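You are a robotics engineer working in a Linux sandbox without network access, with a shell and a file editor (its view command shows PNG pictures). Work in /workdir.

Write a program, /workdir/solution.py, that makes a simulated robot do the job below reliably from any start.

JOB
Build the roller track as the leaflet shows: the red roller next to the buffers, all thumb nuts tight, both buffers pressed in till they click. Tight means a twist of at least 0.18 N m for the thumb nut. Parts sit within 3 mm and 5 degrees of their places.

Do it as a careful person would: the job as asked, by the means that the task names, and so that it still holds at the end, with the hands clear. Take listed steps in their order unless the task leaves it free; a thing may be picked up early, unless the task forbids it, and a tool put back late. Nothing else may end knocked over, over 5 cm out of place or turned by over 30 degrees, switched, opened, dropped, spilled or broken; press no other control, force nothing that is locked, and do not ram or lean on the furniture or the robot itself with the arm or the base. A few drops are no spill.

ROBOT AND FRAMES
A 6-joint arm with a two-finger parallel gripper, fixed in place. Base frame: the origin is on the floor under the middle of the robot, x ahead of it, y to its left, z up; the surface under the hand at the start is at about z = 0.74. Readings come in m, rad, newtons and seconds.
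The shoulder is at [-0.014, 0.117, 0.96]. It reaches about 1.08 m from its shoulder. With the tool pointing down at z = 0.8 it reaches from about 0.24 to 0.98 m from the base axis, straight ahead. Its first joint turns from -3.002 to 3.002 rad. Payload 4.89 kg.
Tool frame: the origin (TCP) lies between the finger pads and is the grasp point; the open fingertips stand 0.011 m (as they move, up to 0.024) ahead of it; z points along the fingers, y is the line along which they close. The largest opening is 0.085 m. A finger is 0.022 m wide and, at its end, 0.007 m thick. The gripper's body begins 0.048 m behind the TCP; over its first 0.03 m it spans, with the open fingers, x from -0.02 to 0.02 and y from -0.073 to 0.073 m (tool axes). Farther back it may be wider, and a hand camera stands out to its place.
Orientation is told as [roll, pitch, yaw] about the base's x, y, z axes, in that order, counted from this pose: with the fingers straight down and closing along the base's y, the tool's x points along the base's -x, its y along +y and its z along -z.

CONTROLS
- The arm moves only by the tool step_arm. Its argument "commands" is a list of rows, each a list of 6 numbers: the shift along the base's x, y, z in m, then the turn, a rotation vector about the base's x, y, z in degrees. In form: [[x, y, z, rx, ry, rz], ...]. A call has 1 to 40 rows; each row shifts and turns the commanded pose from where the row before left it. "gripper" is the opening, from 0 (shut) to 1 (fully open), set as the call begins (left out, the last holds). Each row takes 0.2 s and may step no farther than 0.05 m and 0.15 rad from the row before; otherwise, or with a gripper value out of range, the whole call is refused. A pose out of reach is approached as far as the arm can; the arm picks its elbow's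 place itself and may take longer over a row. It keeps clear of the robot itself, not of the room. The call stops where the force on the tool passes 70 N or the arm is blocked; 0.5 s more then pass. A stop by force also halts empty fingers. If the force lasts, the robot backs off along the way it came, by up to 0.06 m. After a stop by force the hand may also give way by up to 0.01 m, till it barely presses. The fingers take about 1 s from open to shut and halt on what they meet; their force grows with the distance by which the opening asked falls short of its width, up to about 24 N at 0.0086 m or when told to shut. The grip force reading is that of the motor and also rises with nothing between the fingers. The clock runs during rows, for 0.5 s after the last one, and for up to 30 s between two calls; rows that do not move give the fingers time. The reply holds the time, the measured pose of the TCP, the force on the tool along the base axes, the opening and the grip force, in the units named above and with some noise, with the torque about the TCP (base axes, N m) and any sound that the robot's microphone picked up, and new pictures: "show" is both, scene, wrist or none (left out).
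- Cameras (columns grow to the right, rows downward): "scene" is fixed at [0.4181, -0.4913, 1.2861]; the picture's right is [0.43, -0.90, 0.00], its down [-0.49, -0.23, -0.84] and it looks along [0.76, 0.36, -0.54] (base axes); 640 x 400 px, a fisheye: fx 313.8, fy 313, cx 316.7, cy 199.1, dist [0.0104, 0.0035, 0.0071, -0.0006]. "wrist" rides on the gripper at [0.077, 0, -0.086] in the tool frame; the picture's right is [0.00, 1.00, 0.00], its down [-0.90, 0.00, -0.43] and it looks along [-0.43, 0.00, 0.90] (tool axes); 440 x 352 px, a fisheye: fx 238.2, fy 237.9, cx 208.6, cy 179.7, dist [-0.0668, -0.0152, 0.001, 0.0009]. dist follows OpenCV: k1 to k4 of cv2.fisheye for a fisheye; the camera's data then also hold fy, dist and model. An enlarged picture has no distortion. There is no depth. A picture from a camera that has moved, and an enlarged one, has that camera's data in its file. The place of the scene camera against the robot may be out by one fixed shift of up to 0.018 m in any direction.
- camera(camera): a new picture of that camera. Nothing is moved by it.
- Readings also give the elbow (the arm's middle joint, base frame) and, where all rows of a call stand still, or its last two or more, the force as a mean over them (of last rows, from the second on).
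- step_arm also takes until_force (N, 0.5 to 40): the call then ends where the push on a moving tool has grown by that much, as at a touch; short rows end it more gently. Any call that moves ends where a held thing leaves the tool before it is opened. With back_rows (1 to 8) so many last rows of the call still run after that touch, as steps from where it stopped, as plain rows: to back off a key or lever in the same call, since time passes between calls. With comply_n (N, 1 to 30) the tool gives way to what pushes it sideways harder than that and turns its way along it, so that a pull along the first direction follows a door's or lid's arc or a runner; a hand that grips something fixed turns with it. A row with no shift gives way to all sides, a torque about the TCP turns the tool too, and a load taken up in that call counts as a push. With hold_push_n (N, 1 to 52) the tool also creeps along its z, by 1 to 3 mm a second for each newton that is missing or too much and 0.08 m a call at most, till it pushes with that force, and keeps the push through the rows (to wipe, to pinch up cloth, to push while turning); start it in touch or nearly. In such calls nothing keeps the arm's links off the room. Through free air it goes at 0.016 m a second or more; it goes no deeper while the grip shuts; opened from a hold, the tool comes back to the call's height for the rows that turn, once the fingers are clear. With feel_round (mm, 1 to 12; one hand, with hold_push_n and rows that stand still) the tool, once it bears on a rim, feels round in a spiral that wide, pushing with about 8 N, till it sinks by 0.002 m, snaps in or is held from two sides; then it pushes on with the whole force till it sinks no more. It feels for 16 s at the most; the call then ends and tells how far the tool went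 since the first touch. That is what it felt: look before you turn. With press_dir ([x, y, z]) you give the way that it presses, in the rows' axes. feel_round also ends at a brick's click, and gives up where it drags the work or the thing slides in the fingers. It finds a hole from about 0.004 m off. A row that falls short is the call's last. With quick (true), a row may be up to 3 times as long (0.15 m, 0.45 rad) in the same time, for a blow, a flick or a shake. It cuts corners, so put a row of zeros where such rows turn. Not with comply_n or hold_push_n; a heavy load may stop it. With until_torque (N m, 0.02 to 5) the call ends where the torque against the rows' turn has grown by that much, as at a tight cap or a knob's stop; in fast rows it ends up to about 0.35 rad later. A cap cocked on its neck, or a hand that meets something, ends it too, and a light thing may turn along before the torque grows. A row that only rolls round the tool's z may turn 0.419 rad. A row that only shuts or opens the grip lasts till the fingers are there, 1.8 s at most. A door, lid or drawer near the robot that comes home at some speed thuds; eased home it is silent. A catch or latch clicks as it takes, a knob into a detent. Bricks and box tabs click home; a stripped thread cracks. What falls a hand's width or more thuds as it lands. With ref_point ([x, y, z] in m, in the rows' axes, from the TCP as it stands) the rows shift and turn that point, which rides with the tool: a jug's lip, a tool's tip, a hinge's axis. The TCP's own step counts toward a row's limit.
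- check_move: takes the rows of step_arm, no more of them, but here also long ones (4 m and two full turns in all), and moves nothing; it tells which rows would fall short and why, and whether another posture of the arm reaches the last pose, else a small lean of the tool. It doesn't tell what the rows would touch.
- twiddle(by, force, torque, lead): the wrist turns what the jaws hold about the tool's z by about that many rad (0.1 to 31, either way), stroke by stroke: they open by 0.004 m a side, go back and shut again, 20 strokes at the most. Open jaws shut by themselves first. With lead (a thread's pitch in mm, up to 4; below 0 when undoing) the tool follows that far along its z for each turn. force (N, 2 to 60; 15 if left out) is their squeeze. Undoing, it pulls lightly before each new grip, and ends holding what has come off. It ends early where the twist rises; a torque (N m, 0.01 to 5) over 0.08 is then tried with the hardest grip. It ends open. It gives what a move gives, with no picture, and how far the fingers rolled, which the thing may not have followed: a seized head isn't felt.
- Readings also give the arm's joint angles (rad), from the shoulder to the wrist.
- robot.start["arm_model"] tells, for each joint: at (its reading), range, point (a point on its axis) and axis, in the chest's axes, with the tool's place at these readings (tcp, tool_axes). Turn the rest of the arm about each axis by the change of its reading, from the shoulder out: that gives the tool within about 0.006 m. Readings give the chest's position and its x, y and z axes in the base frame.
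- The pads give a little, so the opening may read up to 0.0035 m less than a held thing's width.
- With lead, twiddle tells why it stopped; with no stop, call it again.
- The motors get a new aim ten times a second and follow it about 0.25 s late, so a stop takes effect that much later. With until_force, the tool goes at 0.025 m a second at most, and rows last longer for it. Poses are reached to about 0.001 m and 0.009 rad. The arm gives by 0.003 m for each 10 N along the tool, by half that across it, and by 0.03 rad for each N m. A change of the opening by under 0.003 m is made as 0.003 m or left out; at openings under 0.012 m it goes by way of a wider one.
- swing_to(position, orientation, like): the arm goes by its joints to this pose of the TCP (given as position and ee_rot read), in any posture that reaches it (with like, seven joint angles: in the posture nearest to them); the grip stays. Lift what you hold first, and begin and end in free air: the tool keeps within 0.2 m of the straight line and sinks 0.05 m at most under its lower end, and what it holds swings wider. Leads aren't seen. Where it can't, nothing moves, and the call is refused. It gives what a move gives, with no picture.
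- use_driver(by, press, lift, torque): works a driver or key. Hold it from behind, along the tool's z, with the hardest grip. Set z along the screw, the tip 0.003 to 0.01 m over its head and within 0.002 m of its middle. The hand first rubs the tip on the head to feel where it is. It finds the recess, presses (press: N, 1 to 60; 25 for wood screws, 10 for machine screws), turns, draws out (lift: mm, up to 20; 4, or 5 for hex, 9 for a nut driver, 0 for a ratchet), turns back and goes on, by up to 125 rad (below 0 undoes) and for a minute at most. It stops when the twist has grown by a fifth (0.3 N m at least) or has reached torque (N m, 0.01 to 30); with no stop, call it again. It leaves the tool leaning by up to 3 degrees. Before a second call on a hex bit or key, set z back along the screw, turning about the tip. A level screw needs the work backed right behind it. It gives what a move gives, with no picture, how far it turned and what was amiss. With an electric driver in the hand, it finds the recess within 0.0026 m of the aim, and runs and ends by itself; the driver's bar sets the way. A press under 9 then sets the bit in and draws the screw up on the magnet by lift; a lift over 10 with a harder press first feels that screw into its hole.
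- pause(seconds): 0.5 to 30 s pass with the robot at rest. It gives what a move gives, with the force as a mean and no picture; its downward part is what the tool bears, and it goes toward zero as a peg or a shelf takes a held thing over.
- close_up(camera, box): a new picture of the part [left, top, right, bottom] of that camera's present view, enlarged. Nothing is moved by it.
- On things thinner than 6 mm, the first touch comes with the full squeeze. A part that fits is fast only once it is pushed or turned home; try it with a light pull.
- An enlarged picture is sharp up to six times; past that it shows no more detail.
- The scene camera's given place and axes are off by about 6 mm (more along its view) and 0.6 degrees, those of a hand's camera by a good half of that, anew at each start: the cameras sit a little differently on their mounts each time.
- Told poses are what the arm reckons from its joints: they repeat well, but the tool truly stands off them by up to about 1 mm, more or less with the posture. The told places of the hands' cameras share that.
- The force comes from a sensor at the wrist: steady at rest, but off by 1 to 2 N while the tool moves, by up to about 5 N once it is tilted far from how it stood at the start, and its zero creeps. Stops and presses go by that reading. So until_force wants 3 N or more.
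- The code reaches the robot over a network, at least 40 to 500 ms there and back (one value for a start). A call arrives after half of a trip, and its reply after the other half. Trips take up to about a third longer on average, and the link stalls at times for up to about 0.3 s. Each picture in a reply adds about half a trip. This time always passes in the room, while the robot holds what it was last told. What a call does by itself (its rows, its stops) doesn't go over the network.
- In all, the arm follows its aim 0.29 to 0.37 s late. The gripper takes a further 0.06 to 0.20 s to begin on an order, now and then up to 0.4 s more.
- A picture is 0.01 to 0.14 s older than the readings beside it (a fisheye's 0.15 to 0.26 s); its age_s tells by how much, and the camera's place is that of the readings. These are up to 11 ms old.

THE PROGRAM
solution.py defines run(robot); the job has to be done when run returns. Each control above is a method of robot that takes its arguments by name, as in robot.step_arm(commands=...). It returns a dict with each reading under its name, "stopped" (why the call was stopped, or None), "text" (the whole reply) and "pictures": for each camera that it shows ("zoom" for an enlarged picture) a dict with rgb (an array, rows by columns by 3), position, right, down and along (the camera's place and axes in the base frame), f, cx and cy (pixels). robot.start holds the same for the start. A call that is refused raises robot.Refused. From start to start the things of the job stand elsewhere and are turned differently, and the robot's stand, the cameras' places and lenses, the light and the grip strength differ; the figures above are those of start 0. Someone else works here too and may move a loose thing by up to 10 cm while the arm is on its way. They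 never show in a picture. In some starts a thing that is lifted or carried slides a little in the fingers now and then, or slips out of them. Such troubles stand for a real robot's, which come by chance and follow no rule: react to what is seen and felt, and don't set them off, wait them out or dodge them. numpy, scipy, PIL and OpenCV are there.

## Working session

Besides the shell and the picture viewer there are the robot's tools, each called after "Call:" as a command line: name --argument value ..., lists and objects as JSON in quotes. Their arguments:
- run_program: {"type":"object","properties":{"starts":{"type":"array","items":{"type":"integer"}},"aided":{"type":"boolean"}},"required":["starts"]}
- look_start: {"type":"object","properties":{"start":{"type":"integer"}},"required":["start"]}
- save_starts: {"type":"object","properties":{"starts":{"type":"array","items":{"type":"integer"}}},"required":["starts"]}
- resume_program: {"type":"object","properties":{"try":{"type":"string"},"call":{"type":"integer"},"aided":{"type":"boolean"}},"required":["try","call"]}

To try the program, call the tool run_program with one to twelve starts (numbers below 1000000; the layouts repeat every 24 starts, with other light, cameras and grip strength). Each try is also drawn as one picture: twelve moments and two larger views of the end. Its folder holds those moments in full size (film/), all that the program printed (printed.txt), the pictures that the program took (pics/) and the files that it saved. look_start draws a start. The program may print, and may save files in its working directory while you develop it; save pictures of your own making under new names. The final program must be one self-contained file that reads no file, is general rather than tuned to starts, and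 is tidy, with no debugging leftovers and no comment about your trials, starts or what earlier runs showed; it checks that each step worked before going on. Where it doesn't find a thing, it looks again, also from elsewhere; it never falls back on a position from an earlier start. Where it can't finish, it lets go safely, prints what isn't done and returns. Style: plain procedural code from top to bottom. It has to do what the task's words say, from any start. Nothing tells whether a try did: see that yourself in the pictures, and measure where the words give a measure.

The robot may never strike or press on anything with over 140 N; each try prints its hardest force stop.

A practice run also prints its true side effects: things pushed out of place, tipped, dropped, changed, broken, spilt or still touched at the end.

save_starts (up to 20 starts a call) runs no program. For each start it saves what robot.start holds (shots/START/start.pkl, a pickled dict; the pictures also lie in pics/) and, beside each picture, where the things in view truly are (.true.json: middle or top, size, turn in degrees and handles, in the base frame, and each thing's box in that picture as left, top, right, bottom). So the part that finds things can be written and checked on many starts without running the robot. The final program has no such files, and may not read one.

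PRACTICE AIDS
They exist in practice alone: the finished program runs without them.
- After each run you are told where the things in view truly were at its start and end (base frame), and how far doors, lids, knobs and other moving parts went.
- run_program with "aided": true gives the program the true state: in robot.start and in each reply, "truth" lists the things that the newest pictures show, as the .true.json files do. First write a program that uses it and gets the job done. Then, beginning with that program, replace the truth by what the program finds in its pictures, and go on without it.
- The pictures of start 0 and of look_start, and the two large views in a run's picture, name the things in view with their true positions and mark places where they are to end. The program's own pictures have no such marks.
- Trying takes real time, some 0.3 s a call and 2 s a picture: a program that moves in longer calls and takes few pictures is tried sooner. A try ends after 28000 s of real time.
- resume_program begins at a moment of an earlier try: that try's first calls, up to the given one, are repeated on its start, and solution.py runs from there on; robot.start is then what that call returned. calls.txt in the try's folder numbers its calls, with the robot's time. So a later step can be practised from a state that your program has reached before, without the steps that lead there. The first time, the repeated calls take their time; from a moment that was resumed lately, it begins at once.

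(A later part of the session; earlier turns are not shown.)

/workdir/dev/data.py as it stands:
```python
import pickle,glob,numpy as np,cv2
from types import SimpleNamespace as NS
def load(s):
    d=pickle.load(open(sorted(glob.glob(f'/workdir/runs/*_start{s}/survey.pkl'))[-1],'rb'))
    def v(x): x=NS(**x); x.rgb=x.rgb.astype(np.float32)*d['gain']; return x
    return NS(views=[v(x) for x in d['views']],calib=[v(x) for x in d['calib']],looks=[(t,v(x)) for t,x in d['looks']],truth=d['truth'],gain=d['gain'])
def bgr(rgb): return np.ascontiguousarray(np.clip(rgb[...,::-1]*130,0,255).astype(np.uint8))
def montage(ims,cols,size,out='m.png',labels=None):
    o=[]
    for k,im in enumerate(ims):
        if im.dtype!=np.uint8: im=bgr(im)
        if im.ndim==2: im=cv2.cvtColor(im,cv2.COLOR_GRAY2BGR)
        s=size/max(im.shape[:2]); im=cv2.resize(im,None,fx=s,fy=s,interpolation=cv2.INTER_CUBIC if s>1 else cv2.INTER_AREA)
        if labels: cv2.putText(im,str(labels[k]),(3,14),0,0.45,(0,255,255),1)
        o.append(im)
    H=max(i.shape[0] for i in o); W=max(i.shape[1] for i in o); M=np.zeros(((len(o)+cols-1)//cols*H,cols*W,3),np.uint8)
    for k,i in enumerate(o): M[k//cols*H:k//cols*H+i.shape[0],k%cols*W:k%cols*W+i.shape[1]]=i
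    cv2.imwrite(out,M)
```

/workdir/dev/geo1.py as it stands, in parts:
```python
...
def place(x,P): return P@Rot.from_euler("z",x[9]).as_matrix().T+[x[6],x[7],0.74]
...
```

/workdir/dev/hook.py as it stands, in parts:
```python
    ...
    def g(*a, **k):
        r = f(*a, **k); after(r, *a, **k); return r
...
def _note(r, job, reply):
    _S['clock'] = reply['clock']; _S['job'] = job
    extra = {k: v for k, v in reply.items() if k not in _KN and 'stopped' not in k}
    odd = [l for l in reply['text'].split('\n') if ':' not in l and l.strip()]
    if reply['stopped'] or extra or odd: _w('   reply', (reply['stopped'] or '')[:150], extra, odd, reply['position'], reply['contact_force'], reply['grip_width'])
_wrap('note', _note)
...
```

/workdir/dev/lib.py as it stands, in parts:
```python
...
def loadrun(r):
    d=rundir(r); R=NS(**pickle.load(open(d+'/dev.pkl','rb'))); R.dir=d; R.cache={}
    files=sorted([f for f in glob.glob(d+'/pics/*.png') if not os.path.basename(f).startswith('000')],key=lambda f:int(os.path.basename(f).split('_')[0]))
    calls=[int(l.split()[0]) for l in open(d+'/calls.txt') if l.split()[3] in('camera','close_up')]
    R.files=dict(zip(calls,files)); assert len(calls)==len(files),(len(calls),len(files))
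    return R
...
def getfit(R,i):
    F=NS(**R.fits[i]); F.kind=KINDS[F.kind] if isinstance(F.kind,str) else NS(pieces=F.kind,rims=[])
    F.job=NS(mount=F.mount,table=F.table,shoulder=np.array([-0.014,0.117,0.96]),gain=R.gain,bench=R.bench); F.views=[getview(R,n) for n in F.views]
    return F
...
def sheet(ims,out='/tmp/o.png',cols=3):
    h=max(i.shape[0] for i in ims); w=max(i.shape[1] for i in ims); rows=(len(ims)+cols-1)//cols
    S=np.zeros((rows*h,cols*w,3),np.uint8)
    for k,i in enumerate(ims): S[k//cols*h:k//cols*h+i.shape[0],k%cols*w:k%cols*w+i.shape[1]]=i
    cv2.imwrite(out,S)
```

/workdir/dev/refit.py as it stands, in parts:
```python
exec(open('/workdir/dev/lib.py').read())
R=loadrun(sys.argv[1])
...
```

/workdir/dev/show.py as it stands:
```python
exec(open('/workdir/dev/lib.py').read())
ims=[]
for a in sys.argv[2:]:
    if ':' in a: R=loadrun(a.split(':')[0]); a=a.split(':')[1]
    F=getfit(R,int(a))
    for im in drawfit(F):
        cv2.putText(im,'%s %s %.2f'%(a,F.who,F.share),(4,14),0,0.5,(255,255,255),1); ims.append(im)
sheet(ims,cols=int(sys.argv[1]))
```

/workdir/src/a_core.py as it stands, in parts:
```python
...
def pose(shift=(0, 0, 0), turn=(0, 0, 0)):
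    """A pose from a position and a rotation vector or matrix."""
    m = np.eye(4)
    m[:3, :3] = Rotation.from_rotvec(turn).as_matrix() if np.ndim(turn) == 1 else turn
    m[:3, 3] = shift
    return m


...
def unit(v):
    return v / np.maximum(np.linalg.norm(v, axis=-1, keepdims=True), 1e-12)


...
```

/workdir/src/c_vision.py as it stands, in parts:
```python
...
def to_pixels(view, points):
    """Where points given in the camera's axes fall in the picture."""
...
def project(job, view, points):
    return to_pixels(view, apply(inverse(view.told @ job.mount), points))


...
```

```bash
cd /workdir && sed -i "s/(reply\['stopped'\] or '')\[:150\]/(reply['stopped'] or '').replace(\"the force on the tool changed by as much as was asked; the commanded pose now lies on the row's line, as far along as the tool got\", 'FORCE')[:150]/" dev/hook.py; cat > dev/lg.sh <<'E'
#!/bin/sh
# usage: lg.sh run  -> compact log
sed -e 's/the force on the tool changed by as much as was asked; the commanded pose now lies on the row.s line, as far along as the tool got/FORCE/' -e 's/  */ /g' -e 's/\[ /[/g' -e 's/ \]/]/g' -e 's/{} \[\] //' -e 's/-0\. /0 /g' -e 's/ 0\. / 0 /g' /workdir/runs/$1*/log.txt | cut -c1-${2:-170}
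E
chmod +x dev/lg.sh; for s in 0 1 5 7; do echo == $s; dev/lg.sh 018_start$s | grep -E "measure_load (steel|red|guide)|False|no grasp" | grep -v "descend False" | awk '/thumb/{exit} {print}' | cut -c1-120 | head -14; done; python dev/show.py 4 018_start0:58 60 63 71
```

```text
== 0
 131.7 c54 fit 7 measure_load steel roller share 0.84 moved [0.24 0.53 -0.44 0 -0.21 -0.17] at [564.32 -271.36 805.02]
 183.2 c80 fit 14 measure_load steel roller share 0.77 moved [0.09 0.19 -2.74 0 -0.1 0.16] at [565.37 -221.87 803.41]
 241.8 c107 fit 21 measure_load steel roller share 0.77 moved [-1.46 0.88 -0.53 0 -0.15 -0.08] at [568.73 -173.3 805.27]
 296.9 c133 fit 28 measure_load steel roller share 0.75 moved [0.44 0.17 -2.36 0 -0.56 -0.09] at [568.44 -122.08 803.95]
 352.2 c159 fit 35 measure_load steel roller share 0.78 moved [0.01 0.42 -1.47 0 -0.4 -0.18] at [569.26 -72.03 804.43]
 408.2 c185 fit 42 measure_load red roller share 0.88 moved [-1.46 0.46 0.1 0 0.02 -0.05] at [571.85 -23.22 805.78]
 463.4 c211 fit 48 measure_load guide rail share 0.95 moved [0.12 0.71 0.39 0 0.13 -0.21] at [649.23 -149.66 832.53]
 519.4 c237 fit 54 measure_load guide rail share 0.93 moved [-0.03 1.27 -0.33 0 0.04 -0.37] at [487.84 -145.4 831.76]
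 617.2 c289 lower_home False
 780.5 c364 lower_home False
 875.4 c415 lower_home False
1104.2 c514 lower_home False
1198.8 c565 lower_home False
== 1
 111.8 c56 fit 7 measure_load steel roller share 0.90 moved [0.17 1.04 0.16 0 0.14 -0.25] at [470.06 -248.72 806.7]
 160.2 c83 fit 14 measure_load steel roller share 0.79 moved [-0.95 -0.49 -0.39 0 0.15 -0.02] at [516.89 -230.99 806.25]
 203.8 c109 fit 21 measure_load steel roller share 0.89 moved [-0.42 1.22 -0.54 0 -0.15 -0.24] at [563.56 -210.52 806.24
 241.3 c135 fit 28 measure_load steel roller share 0.91 moved [-1.54 -0.3 -0.34 0 -0.22 0.16] at [608.57 -192.72 806.82]
 261.1 c149 grasp cost 4.60 crowd 5.03 open 38 final False tilt 28 r 0.896 spare 0.158 [-37.11 0 20.05 0 -28. 0.]
 332.3 c183 fit 38 measure_load steel roller share 0.90 moved [-0.38 0.87 -0.01 0 0.03 -0.22] at [654.62 -171.85 807.24]
 374.5 c209 fit 45 measure_load red roller share 0.95 moved [-0.97 -0.5 0.25 0 -0.15 0.32] at [701.73 -153.78 807.17]
 413.5 c232 pick guide rail False 0.04
 445.7 c256 fit 54 measure_load guide rail share 0.94 moved [0.09 0.41 2.35 0 0.95 -0.13] at [616.82 -276.92 835.45]
 459.1 c264 fit 57 measure_load guide rail share 0.94 moved [0.02 0.22 0.75 0 0.24 -0.04] at [615.8 -276.4 833.61]
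 472.7 c272 fit 60 measure_load guide rail share 0.95 moved [-0.22 0.22 -1.38 0 -0.44 -0.03] at [616.47 -275.78 831.33]
 480.5 c276 lower_home False
 521.6 c300 fit 65 measure_load guide rail share 0.88 moved [-0.99 0.45 0.48 0 0.32 -0.07] at [617.65 -275.39 833.01]
 536.3 c308 fit 68 measure_load guide rail share 0.95 moved [1.72 -0.35 0.05 0 0.07 0.06] at [617.52 -275.76 832.76]
== 5
 101.0 c54 fit 7 measure_load steel roller share 0.74 moved [2.14 0.81 -1. 0 -1.18 -0.59] at [620.45 -244. 805.62]
 112.3 c63 fit 10 measure_load steel roller share 0.85 moved [1.38 -0.37 0.5 0 -0.54 -0.26] at [621.49 -243.78 806.21]
 123.7 c72 fit 13 measure_load steel roller share 0.86 moved [0.31 -0.13 0.98 0 -0.25 -0.31] at [622.03 -242.67 807.13]
 129.5 c76 lower_home False
 168.9 c101 fit 19 measure_load steel roller share 0.70 moved [-0.85 -0.57 4.13 0 0.56 -0.05] at [622.43 -244.01 810.16]
 180.8 c110 fit 22 measure_load steel roller share 0.84 moved [0.84 1.45 -3.12 0 -0.61 -0.06] at [620.83 -241.82 802.52]
 219.3 c136 fit 29 measure_load steel roller share 0.88 moved [0.16 1.03 -0.2 0 -0.11 -0.01] at [582.14 -211.57 805.84]
 256.0 c162 fit 36 measure_load steel roller share 0.83 moved [0.77 0.88 -1.18 0 -0.33 -0.13] at [544.17 -181.37 804.11]
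 272.2 c176 grasp cost 4.60 crowd 10.12 open 38 final False tilt 25 r 0.645 spare 0.230 [-37.11 0 20.05 0 -28. 0.]
 327.7 c208 fit 46 measure_load steel roller share 0.81 moved [-1.06 1.08 -0.41 0 0.05 0.1] at [502.72 -149.73 805.34]
 366.6 c234 fit 53 measure_load steel roller share 0.75 moved [0.4 0.5 -2.97 0 -0.57 -0.02] at [465.38 -116.87 802.11]
 406.0 c260 fit 60 measure_load red roller share 0.87 moved [1.18 0.67 -0.04 0 -0.01 -0.17] at [426.92 -87.81 806.13]
 446.8 c286 fit 66 measure_load guide rail share 0.93 moved [0.14 0.41 0.42 0 0.13 -0.11] at [575.68 -101.02 832.35]
 487.7 c312 fit 72 measure_load guide rail share 0.96 moved [-0.17 0.49 0.58 0 0.06 -0.21] at [474.67 -228.23 832.05]
== 7
 105.3 c54 fit 7 measure_load steel roller share 0.90 moved [1.62 0.81 -0.5 0 -0.23 -0.17] at [526.3 -142.12 807.45]
 149.6 c80 fit 14 measure_load steel roller share 0.87 moved [0.23 0.79 -3.14 0 -1.03 -0.19] at [554.36 -182.04 805.09]
 193.1 c106 fit 21 measure_load steel roller share 0.89 moved [1.29 0.73 -0.87 0 -0.48 -0.1] at [579.89 -226.83 807.57]
 235.2 c132 fit 28 measure_load steel roller share 0.84 moved [2.04 0.73 -1.14 0 -0.79 -0.17] at [606.35 -269.54 807.15]
 281.6 c158 fit 35 measure_load steel roller share 0.79 moved [1.39 1.09 -0.71 0 1.79 0.18] at [633.82 -311.84 807.47]
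 337.4 c189 fit 43 measure_load red roller share 0.91 moved [-0.62 0.34 -1.71 0 -0.61 0.14] at [660.24 -352.25 805.77]
 347.6 c197 fit 46 measure_load red roller share 0.89 moved [0.27 0.1 -0.3 0 -0.28 0.11] at [660.4 -351.82 807.98]
 359.2 c206 fit 49 measure_load red roller share 0.85 moved [0.4 0.29 -0.33 0 0.01 0.02] at [662.33 -351.7 809.15]
 367.1 c211 lower_home False
 405.4 c235 fit 55 measure_load red roller share 0.94 moved [0.75 0.7 0.91 0 0.22 -0.23] at [660.61 -352.61 808.98]
 449.4 c261 fit 61 measure_load guide rail share 0.94 moved [-0.38 -0.39 0.33 0 0.17 0.22] at [524.68 -290.04 833.73]
 463.9 c269 fit 64 measure_load guide rail share 0.94 moved [0.43 0.37 0.17 0 0.1 -0.06] at [525.67 -290.3 834.]
 480.9 c278 fit 67 measure_load guide rail share 0.94 moved [0.01 -0.29 -0.1 0 0. 0.13] at [524.6 -289.91 833.5]
 518.1 c304 fit 73 measure_load guide rail share 0.94 moved [-0.05 0.03 0.95 0 0.31 0.] at [662.01 -203.52 835.47]
```

View /tmp/o.png

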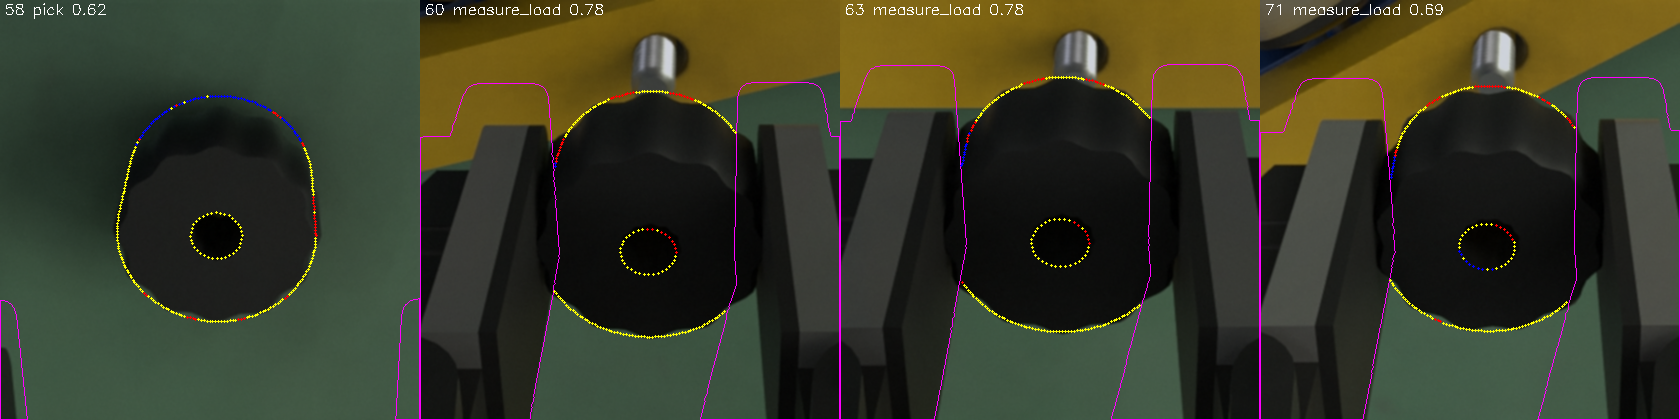

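```bash
cd /workdir && dev/lg.sh 018_start5 150| awk '$1>=60 && $1<=195' | grep -v search; echo; dev/lg.sh 018_start1 150 | awk '$1>=385 && $1<=482' | grep -v search
```

```text
 61.4 c36 fit 1 calibrate frame share 0.65 moved [1.89 -0.21 -0.21 0 0 0.06] at [523.89 -164.97 739.79] mount [2.07 2.66 -4.33 0.04 -0.07 -0.1]
 61.4 c36 fit 2 calibrate frame share 0.66 moved [-0.01 -0.01 -0.02 0 0 0.01] at [523.91 -164.97 739.78] mount [2.11 2.6 -4.33 0.04 -0.07 -0.11]
 61.4 c36 find_frame True
 79.7 c42 fit 3 identify steel roller share 0.86 moved [-0.05 -0.89 3.56 0 -3.93 -0.81] at [610.84 116.93 765.33]
 79.7 c42 fit 4 identify steel roller share 0.81 moved [2. -2.49 -24.39 0 -3.38 -0.83] at [610.77 116.87 765.38]
 79.7 c42 grasp cost 1.20 crowd 0.00 open 45 final True tilt 4 r 0.563 spare 0.212 [-30. 0 12.65 0 0. 0.]
 83.9 c45 fit 5 pick steel roller share 0.94 moved [-0.56 0.78 -4.66 0 0.57 0.13] at [610.08 117.26 760.64]
 89.5 c48 descend False off [-0.08 0.01 0.19] [0.14 0.16 -0.01]
 92.6 c50 pick steel roller True 0.0295
 101.0 c53 fit 6 frame_in_place assembly share 0.79 moved [-1.13 1.02 0 0 0 0.04] at [524.16 -166.47 739.78]
 101.0 c54 fit 7 measure_load steel roller share 0.74 moved [2.14 0.81 -1. 0 -1.18 -0.59] at [620.45 -244. 805.62]
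 104.3 c56 reply stopped in row 4: FORCE [0.6418, -0.2178, 0.7956] [0.3, 0.0, -1.7] 0.0295
 104.3 c56 descend True off [1.07 -0.78 9.32] [-0.11 0.15 0.15]
 108.2 c59 fit 8 look_at_frame assembly share 0.81 moved [-0.17 -0.02 0 0. 0 -0.01] at [524.05 -165.07 739.78]
 112.3 c62 fit 9 frame_in_place assembly share 0.80 moved [-0.79 0.89 0 0. 0 -0.01] at [524.11 -166.25 739.78]
 112.3 c63 fit 10 measure_load steel roller share 0.85 moved [1.38 -0.37 0.5 0 -0.54 -0.26] at [621.49 -243.78 806.21]
 115.8 c65 reply stopped in row 4: FORCE [0.6415, -0.2177, 0.7962] [-0.7, -0.1, -1.5] 0.0295
 115.8 c65 descend True off [-0.3 -1.4 10.11] [-0.16 -0.1 0.17]
 119.6 c68 fit 11 look_at_frame assembly share 0.81 moved [-0.45 -0.2 0 0. 0 0.01] at [524.53 -165.19 739.78]
 123.7 c71 fit 12 frame_in_place assembly share 0.79 moved [-0.62 1.25 0 0 0 0.03] at [524.24 -166.56 739.78]
 123.7 c72 fit 13 measure_load steel roller share 0.86 moved [0.31 -0.13 0.98 0 -0.25 -0.31] at [622.03 -242.67 807.13]
 125.6 c73 reply stopped in row 6: FORCE [0.6427, -0.2174, 0.807] [-0.3, -0.8, -1.2] 0.0293
 125.6 c73 descend True off [0.29 -1.21 21.75] [0.02 0.17 0.03]
 129.5 c76 fit 14 look_at_frame assembly share 0.79 moved [0.36 0.05 0 0. 0 0.04] at [524.22 -165. 739.78]
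 129.5 c76 lower_home False
 140.1 c80 reply stopped in row 3: FORCE [0.6589, 0.0074, 0.769] [-0.4, 0.0, 1.3] 0.0293
 140.1 c80 descend True off [-0.08 -0.27 6.75] [-0.1 -0.41 0.15]
 143.9 c83 put_down None
 149.0 c89 fit 15 identify steel roller share 0.94 moved [-4.18 0.18 -5.19 0 0.9 1.16] at [686.56 18.65 756.59]
 149.0 c89 fit 16 identify steel roller share 0.94 moved [2.61 -3.66 -33.19 0 0.91 1.16] at [686.56 18.65 756.59]
 149.0 c89 grasp cost 0.00 crowd 0.00 open 45 final True tilt 1 r 0.627 spare 0.297 [0. 0 12.65 0 0. 0.]
 153.5 c92 fit 17 pick steel roller share 0.91 moved [0.1 0.48 -1.46 0 -0.86 0.09] at [686.46 19.13 755.13]
 159.2 c95 descend False off [0.13 0.77 -0.19] [0.41 -0.16 -0.47]
 162.9 c97 pick steel roller True 0.0293
 168.9 c100 fit 18 frame_in_place assembly share 0.57 moved [0.58 -0.16 0 0 0 -0.08] at [523.87 -164.52 739.78]
 168.9 c101 fit 19 measure_load steel roller share 0.70 moved [-0.85 -0.57 4.13 0 0.56 -0.05] at [622.43 -244.01 810.16]
 172.8 c103 reply stopped in row 4: FORCE [0.6233, -0.2413, 0.789] [0.1, -0.8, 0.5] 0.0293
 172.8 c103 descend True off [0.85 0.1 8.87] [0.11 0.32 0.07]
 176.7 c106 fit 20 look_at_frame assembly share 0.82 moved [0.22 0.54 0 0. 0 -0.12] at [523.71 -165.29 739.78]
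 180.8 c109 fit 21 frame_in_place assembly share 0.61 moved [0.05 -0.54 0 0 0 0.01] at [524.01 -164.83 739.78]
 180.8 c110 fit 22 measure_load steel roller share 0.84 moved [0.84 1.45 -3.12 0 -0.61 -0.06] at [620.83 -241.82 802.52]
 185.6 c113 reply stopped in row 4: FORCE [0.6226, -0.2433, 0.7888] [-0.4, 0.2, 0.2] 0.0293
 185.6 c113 descend True off [0.14 0.05 5.55] [0 -0.29 -0.17]
 185.6 c113 lower_home True
 190.4 c117 fit 23 look_at_frame assembly share 0.82 moved [-0.28 -0.9 0 0 0 -0.49] at [524.49 -164.76 739.78]
 190.4 c118 fit 24 check_seat steel roller share 0.92 moved [-0.94 -0.4 1.43 0 -0.44 0.48] at [621.88 -242.49 777.2]
 190.4 c118 check_seat True
 190.4 c118 STEP steel roller True

 398.8 c223 fit 48 identify guide rail share 0.94 moved [-0.33 0.18 0 0 0 -0.06] at [802.32 -235.33 748.93]
 398.8 c223 grasp cost 1.25 crowd 0.00 open 32 final True tilt 0 r 0.779 spare 0.130 [50. 0 18.81 0 0. 0.]
 402.9 c226 fit 49 pick guide rail share 0.97 moved [0.8 -0.6 0 0. 0 -0.04] at [801.72 -236.13 748.93]
 408.9 c229 descend False off [-0.22 -0.17 0.06] [0 -0.11 -0.1]
 411.8 c231 reply stopped in row 5: the held thing left the tool; the commanded pose is now the measured one [0.8014, -0.2863, 0.817] [-0.2, 0.5, 0.0]
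 413.5 c232 pick guide rail False 0.04
 419.2 c238 fit 50 identify guide rail share 0.30 moved [4.05 -1.01 0 0 0. 0.07] at [803.51 -255.95 748.93]
 426.0 c244 fit 51 identify guide rail share 0.82 moved [0.8 0.35 0 0 0 0.43] at [859.63 -96.71 748.93]
 426.0 c244 grasp cost 0.83 crowd 0.00 open 32 final True tilt 10 r 0.805 spare 0.166 [0. -3.94 22.37 10. 0 0.]
 430.5 c247 fit 52 pick guide rail share 0.78 moved [-0.12 -1.01 0 0 0 -0.02] at [858.62 -96.62 748.93]
 436.5 c250 descend False off [-0.48 0.25 0.1] [-0.03 0.26 -0.16]
 439.8 c252 pick guide rail True 0.0192
 445.7 c255 fit 53 frame_in_place assembly share 0.90 moved [-0.95 -0.35 0 0 0 0.11] at [584.87 -201.74 740.93]
 445.7 c256 fit 54 measure_load guide rail share 0.94 moved [0.09 0.41 2.35 0 0.95 -0.13] at [616.82 -276.92 835.45]
 447.8 c257 reply stopped in row 6: FORCE [0.6171, -0.2758, 0.8416] [0.8, 0.1, 1.1] 0.0192
 447.8 c257 descend True off [-0.05 -0.58 32.13] [-0.23 0.53 0.3]
 453.3 c260 fit 55 look_at_frame assembly share 0.72 moved [-0.64 -0.07 0 0 0. -0.05] at [585.05 -201.37 740.93]
 459.1 c263 fit 56 frame_in_place assembly share 0.92 moved [-0.31 -0.17 0 0 0 0.11] at [584.82 -201.65 740.93]
 459.1 c264 fit 57 measure_load guide rail share 0.94 moved [0.02 0.22 0.75 0 0.24 -0.04] at [615.8 -276.4 833.61]
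 461.1 c265 reply stopped in row 5: FORCE [0.6163, -0.2762, 0.841] [-1.4, -1.1, -2.0] 0.0188
 461.1 c265 descend True off [-0.24 -0.89 32.28] [0.35 -0.14 0.29]
 466.9 c268 fit 58 look_at_frame assembly share 0.70 moved [0.18 0.29 0 0 0 0.02] at [585.1 -201.04 740.93]
 472.7 c271 fit 59 frame_in_place assembly share 0.90 moved [-0.63 -0.41 0 0 0 0.12] at [584.68 -201.66 740.93]
 472.7 c272 fit 60 measure_load guide rail share 0.95 moved [-0.22 0.22 -1.38 0 -0.44 -0.03] at [616.47 -275.78 831.33]
 474.6 c273 reply stopped in row 5: FORCE [0.616, -0.2756, 0.8408] [-0.5, 0.3, -1.2] 0.018
 474.6 c273 descend True off [-0.18 -0.7 30.7] [0.11 -0.29 0.]
 480.5 c276 fit 61 look_at_frame assembly share 0.73 moved [-0.26 0.04 0 0 0 0.45] at [584.85 -201.1 740.93]
 480.5 c276 lower_home False
```

```bash
cd /workdir && for s in 0 1 5 7; do echo == $s; dev/lg.sh 018_start$s 130 | grep -E "(identify|check_seat) thumb|twist|nothing|left the" | awk '{ if ($9<0.55 || $5=="check_seat" || $3=="reply") print}' | head -12; done; python dev/show.py 4 018_start1:48 49 50 54
```

```text
== 0
 693.9 c318 reply the grip shut on nothing {'fingers rolled': 2.618, 'strokes': 2} [] [0.6396, -0.2485, 0.8337] [0.9, -0.5, 1.1] 0
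 952.4 c444 reply the grip shut on nothing {'fingers rolled': 2.443, 'strokes': 2} [] [0.6414, -0.2459, 0.8339] [1.0, -0.2, 1.0] 0
1018.0 c468 reply the grip shut on nothing {'fingers rolled': 2.443, 'strokes': 2} [] [0.6406, -0.2468, 0.8338] [0.3, 0.0, 0.8] 0.
== 1
 411.8 c231 reply stopped in row 5: the held thing left the tool; the commanded pose is now the measured one [0.8014, -0.2863, 0.8
 619.9 c352 reply stopped in row 4: the held thing left the tool; the commanded pose is now the measured one [0.8025, -0.2875, 0.9
 965.0 c437 reply the twist at the wrist rose to the torque asked for {'fingers rolled': 6.632, 'strokes': 5} [] [0.5224, -0.314, 
 970.5 c442 fit 90 check_seat thumb nut share 0.59 moved [-6.02 -8.3 -12.77 -0.01 4.2 0.63] at [521.38 -324.75 796.16]
 976.8 c448 fit 91 identify thumb nut share 0.15 moved [1.29 0.42 0 0. 0 -0.] at [523.79 -327.08 748.93]
1419.4 c625 reply stopped in row 15: the held thing left the tool; the commanded pose is now the measured one {'heard': 'thud, thu
== 5
 566.5 c350 reply the grip shut on nothing {'fingers rolled': 1.92, 'strokes': 2} [] [0.6503, -0.1609, 0.8337] [-0.5, 0.0, 0.2] 0.
 618.3 c374 reply the grip shut on nothing {'fingers rolled': 2.793, 'strokes': 2} [] [0.6486, -0.1619, 0.8338] [-0.8, -0.2, 0.0] 
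 671.1 c398 reply the grip shut on nothing {'fingers rolled': 2.793, 'strokes': 2} [] [0.6486, -0.1618, 0.8337] [-0.4, 0.0, 0.1] 0
 725.6 c422 reply the grip shut on nothing {'fingers rolled': 2.793, 'strokes': 2} [] [0.6474, -0.1625, 0.8339] [-0.1, 0.1, 0.0] 0
 741.5 c432 fit 94 identify thumb nut share 0.08 moved [0.76 -4.1 0 0 0 0.] at [750.76 380.9 747.78]
 748.0 c438 fit 95 identify thumb nut share 0.13 moved [-0.35 2.07 0 0 0 -0.] at [759.65 639.57 747.78]
 755.2 c444 fit 96 identify thumb nut share 0.05 moved [0.72 0.76 0 0 0 -0.] at [750.72 470.76 747.78]
 800.3 c475 fit 97 identify thumb nut share 0.46 moved [1. -0.24 0 0 0 -0.] at [818.5 -75.24 747.78]
 808.8 c481 fit 98 identify thumb nut share 0.14 moved [0.8 0.42 0 0 0 -0.] at [750.8 505.42 747.78]
 814.0 c487 fit 99 identify thumb nut share 0.09 moved [0.75 -1.87 0 0 0 0.] at [750.75 378.13 747.78]
 858.5 c518 fit 100 identify thumb nut share 0.13 moved [0.53 0.33 0 0 0 0.] at [750.53 470.33 747.78]
 950.1 c584 fit 114 identify thumb nut share 0.51 moved [0.96 -0.87 0 0 0 0.] at [695.96 -75.87 747.78]
== 7
 671.5 c383 reply the grip shut on nothing {'fingers rolled': 1.571, 'strokes': 2} [] [0.4732, -0.1991, 0.8352] [0.7, -0.2, 0.7] 0
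 726.4 c407 reply the grip shut on nothing {'fingers rolled': 1.047, 'strokes': 1} [] [0.4758, -0.2001, 0.8353] [1.2, -0.1, 1.5] 0
 783.1 c431 reply the grip shut on nothing {'fingers rolled': 1.571, 'strokes': 2} [] [0.4734, -0.1934, 0.8409] [1.0, 0.2, 0.5] 0.
 937.0 c505 reply the grip shut on nothing {'fingers rolled': 2.443, 'strokes': 2} [] [0.4698, -0.2018, 0.8348] [1.1, 1.1, -0.1] 0
 949.6 c513 fit 118 identify thumb nut share 0.00 moved [-0.28 1.7 0 0 0 -0.] at [799.72 421.7 750.04]
 955.0 c519 fit 119 identify thumb nut share 0.07 moved [0.64 -2.19 0 0 0 -0.] at [800.64 327.81 750.04]
 962.0 c525 fit 120 identify thumb nut share 0.12 moved [-0.67 0.97 0 0 0 0.] at [806.83 588.47 750.04]
 966.8 c531 fit 121 identify thumb nut share 0.08 moved [2.64 1.09 0 0 0 0.] at [800.14 546.09 750.04]
1016.6 c558 fit 122 identify thumb nut share 0.12 moved [0.96 -0.24 0 0. 0 0.] at [800.96 329.76 750.04]
1109.5 c615 fit 137 identify thumb nut share 0.51 moved [-0.58 1.33 0 0 0 -0.] at [684.42 -38.67 750.04]
1158.0 c645 fit 143 identify thumb nut share 0.53 moved [1. -0.76 0 0 0 0.] at [751. -130.76 750.04]
```

View /tmp/o.png

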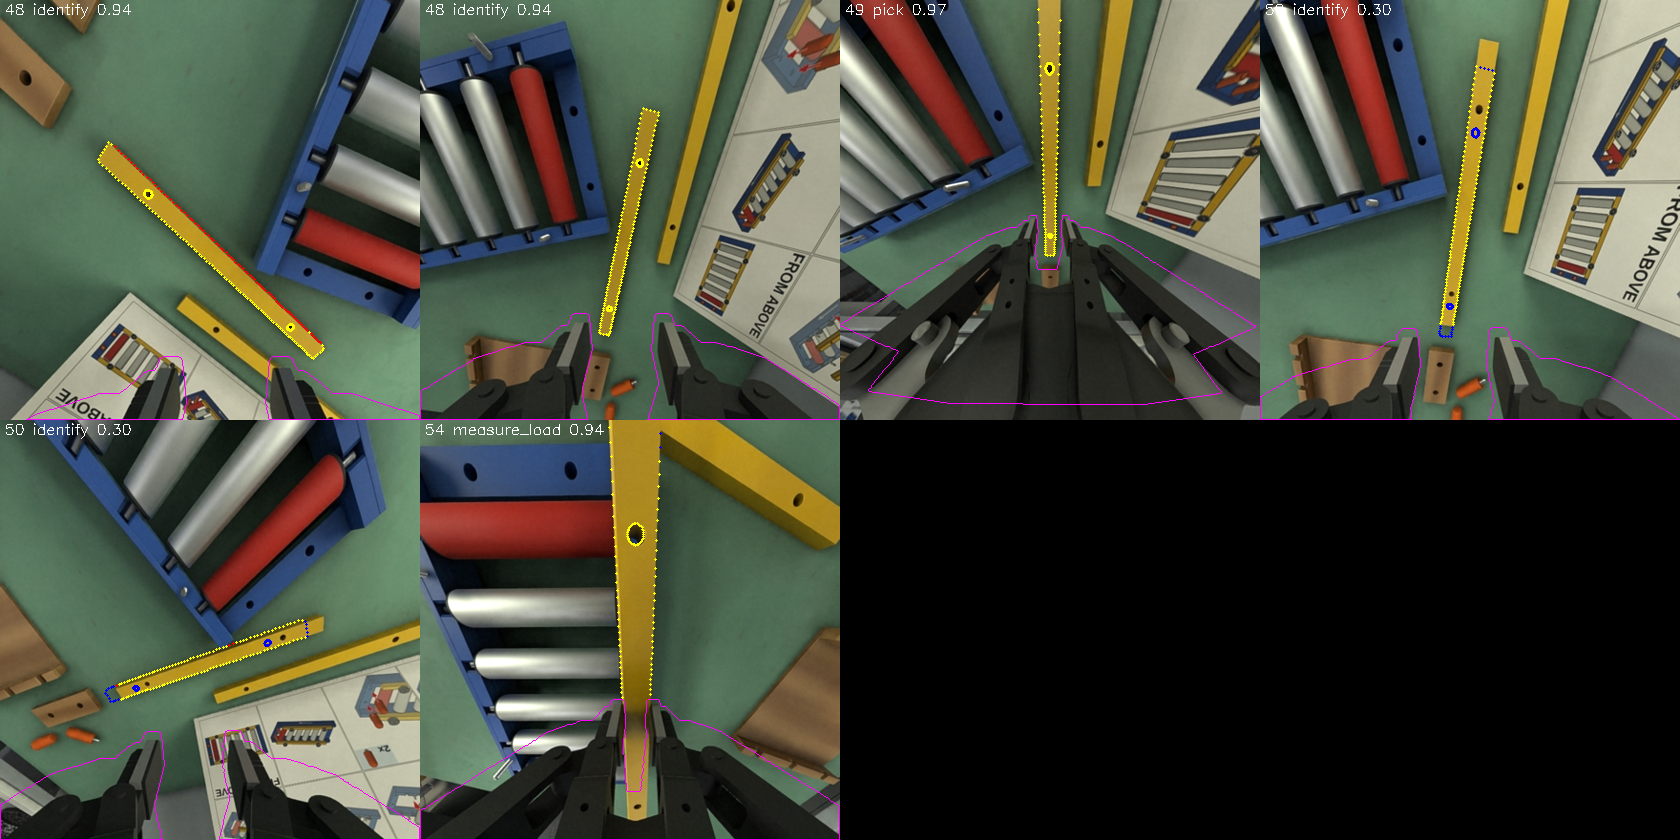

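```bash
cd /workdir && python - <<'E'
exec(open('/workdir/dev/lib.py').read())
ims=[]
for r,idx in (('018_start1',[90,91]),('018_start5',[97,114]),('018_start7',[137])):
    R=loadrun(r)
    for i in idx:
        F=getfit(R,i)
        for v in F.views:
            c=project(F.job,v,F.place[:3,3][None] if i!=90 else F.guess[:3,3][None])[0]; h=int(0.026*v.focal[0]/np.linalg.norm(v.told[:3,3]-F.place[:3,3]))
            im=cv2.getRectSubPix(np.clip(255*(v.raw/255.)**0.5,0,255).astype(np.uint8)[...,::-1].copy(),(2*h,2*h),tuple(map(float,c)))
            im=cv2.resize(im,(330,330),interpolation=cv2.INTER_CUBIC); s=unit(v.told[:3,3]-F.place[:3,3]); cv2.putText(im,'%d tilt %.0f'%(i,np.degrees(np.arccos(s[2]))),(4,14),0,.5,(0,0,255)); ims.append(im)
sheet(ims,cols=5)
E
dev/lg.sh 018_start1 170 | awk '$1>=590 && $1<=660' | grep -v search;  dev/lg.sh 018_start1 250 | grep -B12 -A3 thud
```

```text
 604.6 c343 fit 72 identify guide rail share 0.77 moved [0.85 1.43 0 0 0 0.05] at [803.57 -236.65 748.93]
 604.6 c343 grasp cost 1.25 crowd 0.00 open 32 final True tilt 0 r 0.780 spare 0.129 [50. 0 18.81 0 0. 0.]
 608.9 c346 fit 73 pick guide rail share 0.97 moved [0.48 -0.57 0 0. 0 -0.02] at [803.01 -237.13 748.93]
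 614.9 c349 descend False off [-0.03 0.43 0.06] [0.11 -0.4 0.1]
 618.1 c351 pick guide rail True 0.018
 619.9 c352 reply stopped in row 4: the held thing left the tool; the commanded pose is now the measured one [0.8025, -0.2875, 0.9667] [-0.3, 0.6, -0.6] 0.0
 636.4 c354 lower_home False
1383.6 c603 reply stopped in row 3: FORCE [0.7504, 0.0498, 0.7645] [-0.7, 1.6, 1.2] 0.0244
1383.6 c603 descend True off [-0.24 0.66 5.69] [-0.23 -0.21 0.12]
1388.1 c606 put_down None
1390.1 c608 search thumb nut 1 0.73@0.752,0.050
1393.5 c612 fit 134 identify thumb nut share 0.71 moved [-0.29 0.16 0 0 0 -0.] at [752.21 50.16 748.93]
1393.5 c612 grasp cost 0.00 crowd 0.00 open 40 final True tilt 0 r 0.694 spare 0.233 [0. 0 18.48 0 0. 0.]
1398.5 c615 fit 135 pick thumb nut share 0.64 moved [0.27 0.32 0 0 0 0.] at [752.48 50.48 748.93]
1404.5 c618 descend False off [0.52 0.22 -0.11] [0. 0 -0.11]
1408.0 c620 pick thumb nut True 0.0252
1414.8 c623 fit 136 frame_in_place assembly share 0.80 moved [0.32 0.01 0 0 0 -0.02] at [585.41 -201.38 740.93]
1414.8 c624 fit 137 measure_load thumb nut share 0.41 moved [-9.27 0.78 9.24 0 0.38 0.] at [517.01 -307.98 849.]
1414.8 c624 lower_home False
1419.4 c625 reply stopped in row 15: the held thing left the tool; the commanded pose is now the measured one {'heard': 'thud, thud'} [] [0.644, 0.02, 0.8796] [-1.0, 1.2, 0.4] 0.0
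1421.2 c626 put_down None
1422.8 c628 search thumb nut 1 
1425.9 c630 search thumb nut 1 0.77@0.862,0.275 0.74@0.840,0.375 0.45@0.802,0.380
```

View /tmp/o.png

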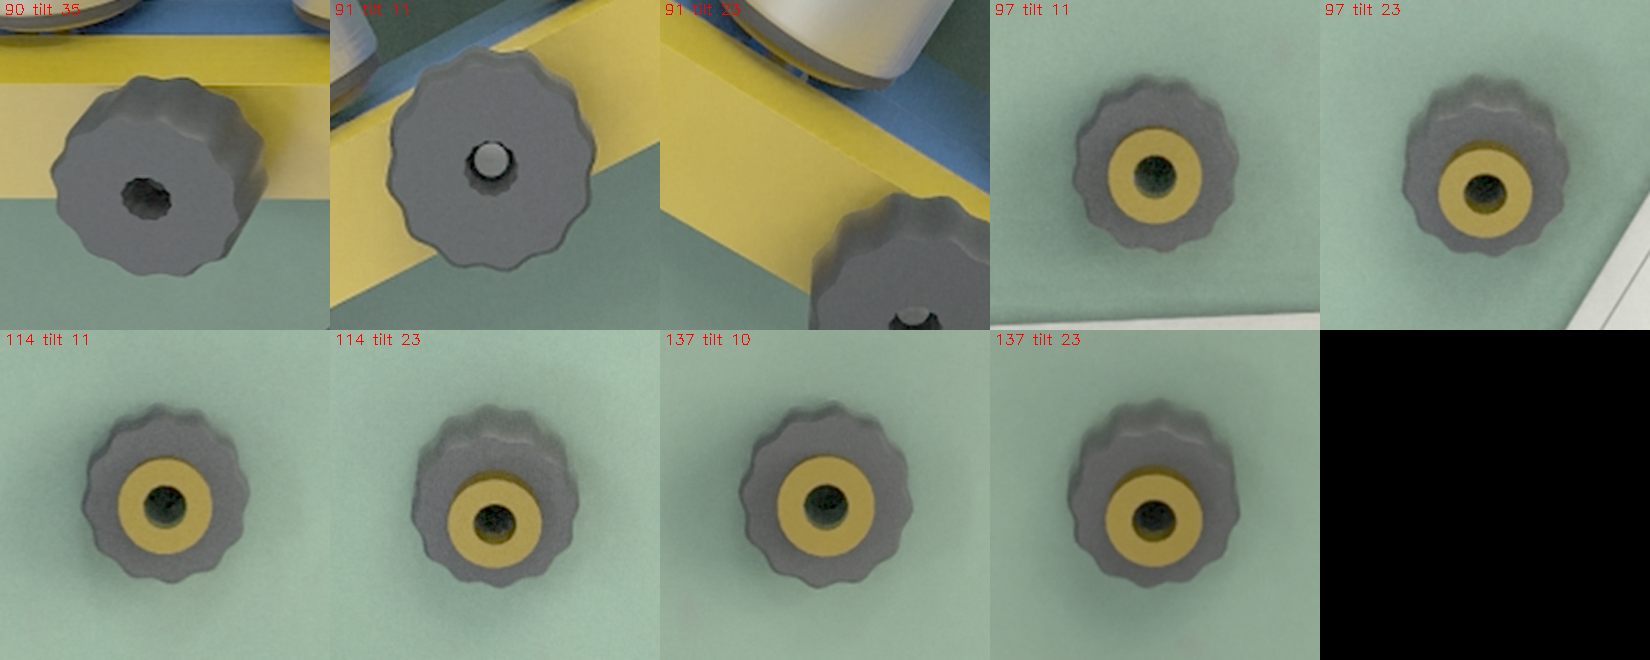

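```bash
cd /workdir && python - <<'E'
exec(open('/workdir/dev/lib.py').read())
D=load(24)
t=D.truth if hasattr(D,'truth') else None
print(type(t), str(t)[:900])
E
cat dev/data.py | head -30; grep -n "twiddle" runs/018_start1/calls.txt; dev/lg.sh 018_start1 170 | awk '$1>=740 && $1<=972' | grep -v search | tail -12
```

```text
<class 'list'> [{'name': 'track frame', 'centre': [0.567, -0.148, 0.775], 'size': [0.35, 0.18, 0.07], 'yaw': 88.0, 'tilt': 0, 'foot_top_z': [0.74, 0.81]}, {'name': 'steel roller', 'centre': [0.538, 0.294, 0.766], 'size': [0.03, 0.166, 0.03], 'yaw': -87.0, 'tilt': 0, 'foot_top_z': [0.751, 0.781]}, {'name': 'steel roller', 'centre': [0.665, 0.14, 0.755], 'size': [0.03, 0.166, 0.03], 'yaw': -88.0, 'tilt': 108, 'foot_top_z': [0.736, 0.774]}, {'name': 'steel roller', 'centre': [0.548, -0.422, 0.766], 'size': [0.03, 0.166, 0.03], 'yaw': -55.0, 'tilt': 0, 'foot_top_z': [0.751, 0.781]}, {'name': 'steel roller', 'centre': [0.582, -0.471, 0.766], 'size': [0.03, 0.166, 0.03], 'yaw': -55.0, 'tilt': 0, 'foot_top_z': [0.751, 0.781]}, {'name': 'steel roller', 'centre': [0.616, -0.521, 0.766], 'size': [0.03, 0.166, 0.03], 'yaw': -55.0, 'tilt': 0, 'foot_top_z': [0.751, 0.781]}, {'name': 'red roller', 'centre': [0.541, 
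import pickle,glob,numpy as np,cv2
from types import SimpleNamespace as NS
def load(s):
    d=pickle.load(open(sorted(glob.glob(f'/workdir/runs/*_start{s}/survey.pkl'))[-1],'rb'))
    def v(x): x=NS(**x); x.rgb=x.rgb.astype(np.float32)*d['gain']; return x
    return NS(views=[v(x) for x in d['views']],calib=[v(x) for x in d['calib']],looks=[(t,v(x)) for t,x in d['looks']],truth=d['truth'],gain=d['gain'])
def bgr(rgb): return np.ascontiguousarray(np.clip(rgb[...,::-1]*130,0,255).astype(np.uint8))
def montage(ims,cols,size,out='m.png',labels=None):
    o=[]
    for k,im in enumerate(ims):
        if im.dtype!=np.uint8: im=bgr(im)
        if im.ndim==2: im=cv2.cvtColor(im,cv2.COLOR_GRAY2BGR)
        s=size/max(im.shape[:2]); im=cv2.resize(im,None,fx=s,fy=s,interpolation=cv2.INTER_CUBIC if s>1 else cv2.INTER_AREA)
        if labels: cv2.putText(im,str(labels[k]),(3,14),0,0.45,(0,255,255),1)
        o.append(im)
    H=max(i.shape[0] for i in o); W=max(i.shape[1] for i in o); M=np.zeros(((len(o)+cols-1)//cols*H,cols*W,3),np.uint8)
    for k,i in enumerate(o): M[k//cols*H:k//cols*H+i.shape[0],k%cols*W:k%cols*W+i.shape[1]]=i
    cv2.imwrite(out,M)
435:435 854.1 s twiddle
436:436 918.0 s twiddle
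437:437 965.0 s twiddle
 774.4 c427 pick thumb nut True 0.0256
 782.1 c430 fit 86 frame_in_place assembly share 0.89 moved [0.25 -0.63 0 0 0 -0.14] at [585.59 -202.17 740.93]
 782.1 c431 fit 87 measure_load thumb nut share 0.75 moved [4.34 0.8 -5.49 0 -0.68 -0.] at [526.88 -317.89 834.64]
 787.3 c434 descend False off [-0.15 0.11 2.87] [-0.4 -0.22 0.01]
 787.3 c434 lower_home True
 854.1 c435 reply {'fingers rolled': 18.326, 'strokes': 7} [] [0.5231, -0.3149, 0.837] [-0.5, 0.8, -0.1] 0.038
 918.0 c436 reply {'fingers rolled': 15.708, 'strokes': 6} [] [0.5224, -0.3141, 0.8364] [-0.9, 1.0, 0.4] 0.038
 965.0 c437 reply the twist at the wrist rose to the torque asked for {'fingers rolled': 6.632, 'strokes': 5} [] [0.5224, -0.314, 0.8362] [-0.9, 0.6, 0.2] 0.038
 970.5 c441 fit 88 look_at_frame assembly share 0.59 moved [0.07 -0.05 0 0. 0 -0.05] at [585.2 -201.69 740.93]
 970.5 c441 fit 89 look_at_frame assembly share 0.59 moved [-0.95 -9.52 0 0. 0 0.47] at [585.18 -201.68 740.93]
 970.5 c442 fit 90 check_seat thumb nut share 0.59 moved [-6.02 -8.3 -12.77 -0.01 4.2 0.63] at [521.38 -324.75 796.16]
 970.5 c442 check_seat False
```

```bash
cd /workdir && cat > dev/conv.py <<'E'
exec(open('/workdir/dev/lib.py').read())
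import json
for r in ('018_start0','018_start1','018_start5','018_start7'):
    R=loadrun(r); out=[]
    def V(n):
        f=R.files[n]; j=json.load(open(f[:-4]+'.json')); raw=np.asarray(Image.open(f).convert('RGB')).astype(np.float32)
        u,_,vt=np.linalg.svd(np.column_stack([j['right'],j['down'],j['along']]))
        return NS(told=pose(j['position'],u@vt),g=raw.mean(-1),focal=np.array([j['f'],j.get('fy',j['f'])]),centre=np.array([j['cx'],j['cy']]),dist=j.get('dist'))
    ns=[n for n in R.files if 'zoom' in R.files[n] and n-1 in R.files and 'wrist' in R.files[n-1]][:16]
    for n in ns:
        a,b=V(n-1),V(n); H,W=b.g.shape; y,x=np.indices((H,W))
        rays=np.dstack([(x-b.centre[0])/b.focal[0],(y-b.centre[1])/b.focal[1],np.ones((H,W))])@(a.told[:3,:3].T@b.told[:3,:3]).T
        pix=to_pixels(a,rays); w=cv2.remap(a.g,pix.astype(np.float32),None,cv2.INTER_CUBIC)
        M=np.eye(2,3,dtype=np.float32); s=b.focal[0]/a.focal[0]
        try: cv2.findTransformECC(cv2.GaussianBlur(b.g,(0,0),s*.7),cv2.GaussianBlur(w,(0,0),s*.4),M,cv2.MOTION_TRANSLATION,(3,50,1e-5))
        except Exception as e: continue
        out.append([s,*M[:,2],*(M[:,2]/s),W,H,*b.centre])
    print(r); print(np.array(out)[:7]); print(np.median(np.array(out),0))
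E
python dev/conv.py
```

```text
018_start0
[[  2.56  -1.17  -1.69  -0.46  -0.66 440.   440.   242.3  414.8 ]
 [  2.07  -1.14  -0.83  -0.55  -0.4  440.   440.   230.8  376.8 ]
 [  1.12  -0.44  -0.5   -0.39  -0.45 440.   440.   257.9  251.4 ]
 [  1.52  -0.58  -1.1   -0.38  -0.73 440.   440.   472.8  371.9 ]
 [  2.9   -1.22  -1.37  -0.42  -0.47 440.   440.   227.6  427.  ]
 [  2.33  -0.77  -1.38  -0.33  -0.59 440.   440.   241.1  410.3 ]
 [  1.11  -0.4   -0.42  -0.36  -0.38 440.   440.   257.6  246.6 ]]
[  2.07  -0.79  -1.2   -0.39  -0.59 440.   440.   241.7  387.9 ]
018_start1
[[  2.04  -0.9   -1.21  -0.44  -0.6  440.   440.   214.   394.3 ]
 [  2.52  -1.11  -1.23  -0.44  -0.49 440.   440.   230.3  423.1 ]
 [  0.81  -0.64   2.75  -0.79   3.39 440.   440.   227.1  274.4 ]
 [  1.42  -1.02   0.43  -0.72   0.3  440.   440.   466.3  377.7 ]
 [  2.05  -0.96  -1.05  -0.47  -0.51 440.   440.   210.8  405.3 ]
 [  1.99  -0.83  -0.81  -0.42  -0.41 440.   440.   212.5  390.7 ]
 [  1.83  -0.76  -0.84  -0.41  -0.46 440.   440.   225.4  202.1 ]]
[  1.93  -0.93  -0.98  -0.45  -0.5  440.   440.   225.5  393.6 ]
018_start5
[[  2.06  -0.75  -1.35  -0.36  -0.66 440.   440.   224.6  380.9 ]
 [  2.3   -1.09  -1.01  -0.47  -0.44 440.   440.   221.8  401.5 ]
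 [  2.08  -1.33  -1.16  -0.64  -0.56 440.   440.   231.3  183.  ]
 [  2.11  -1.37  -1.15  -0.65  -0.54 440.   440.   220.1  177.8 ]
 [  2.11  -1.28  -1.21  -0.61  -0.57 440.   440.   221.5  172.1 ]
 [  2.1   -1.07  -1.42  -0.51  -0.68 440.   440.   223.2  388.4 ]
 [  2.71  -1.81  -2.3   -0.67  -0.85 440.   440.   237.9  427.5 ]]
[  2.08  -1.13  -1.18  -0.52  -0.59 440.   440.   227.65 378.3 ]
018_start7
[[  2.79  -0.82  -1.38  -0.3   -0.49 440.   440.   229.1  433.1 ]
 [  2.03  -1.1   -0.9   -0.54  -0.45 440.   440.   217.1  385.1 ]
 [  0.97  -0.45   0.6   -0.47   0.62 440.   440.   213.6  254.6 ]
 [  1.45  -0.96   0.43  -0.66   0.3  440.   440.   467.1  380.6 ]
 [  2.47  -1.    -1.16  -0.41  -0.47 440.   440.   238.6  426.1 ]
 [  1.97  -0.84  -0.77  -0.43  -0.39 440.   440.   218.7  382.5 ]
 [  1.    -0.36   0.14  -0.36   0.14 440.   440.   213.6  253.5 ]]
[  1.97  -0.87  -0.8   -0.45  -0.42 440.   440.   216.   388.5 ]
```

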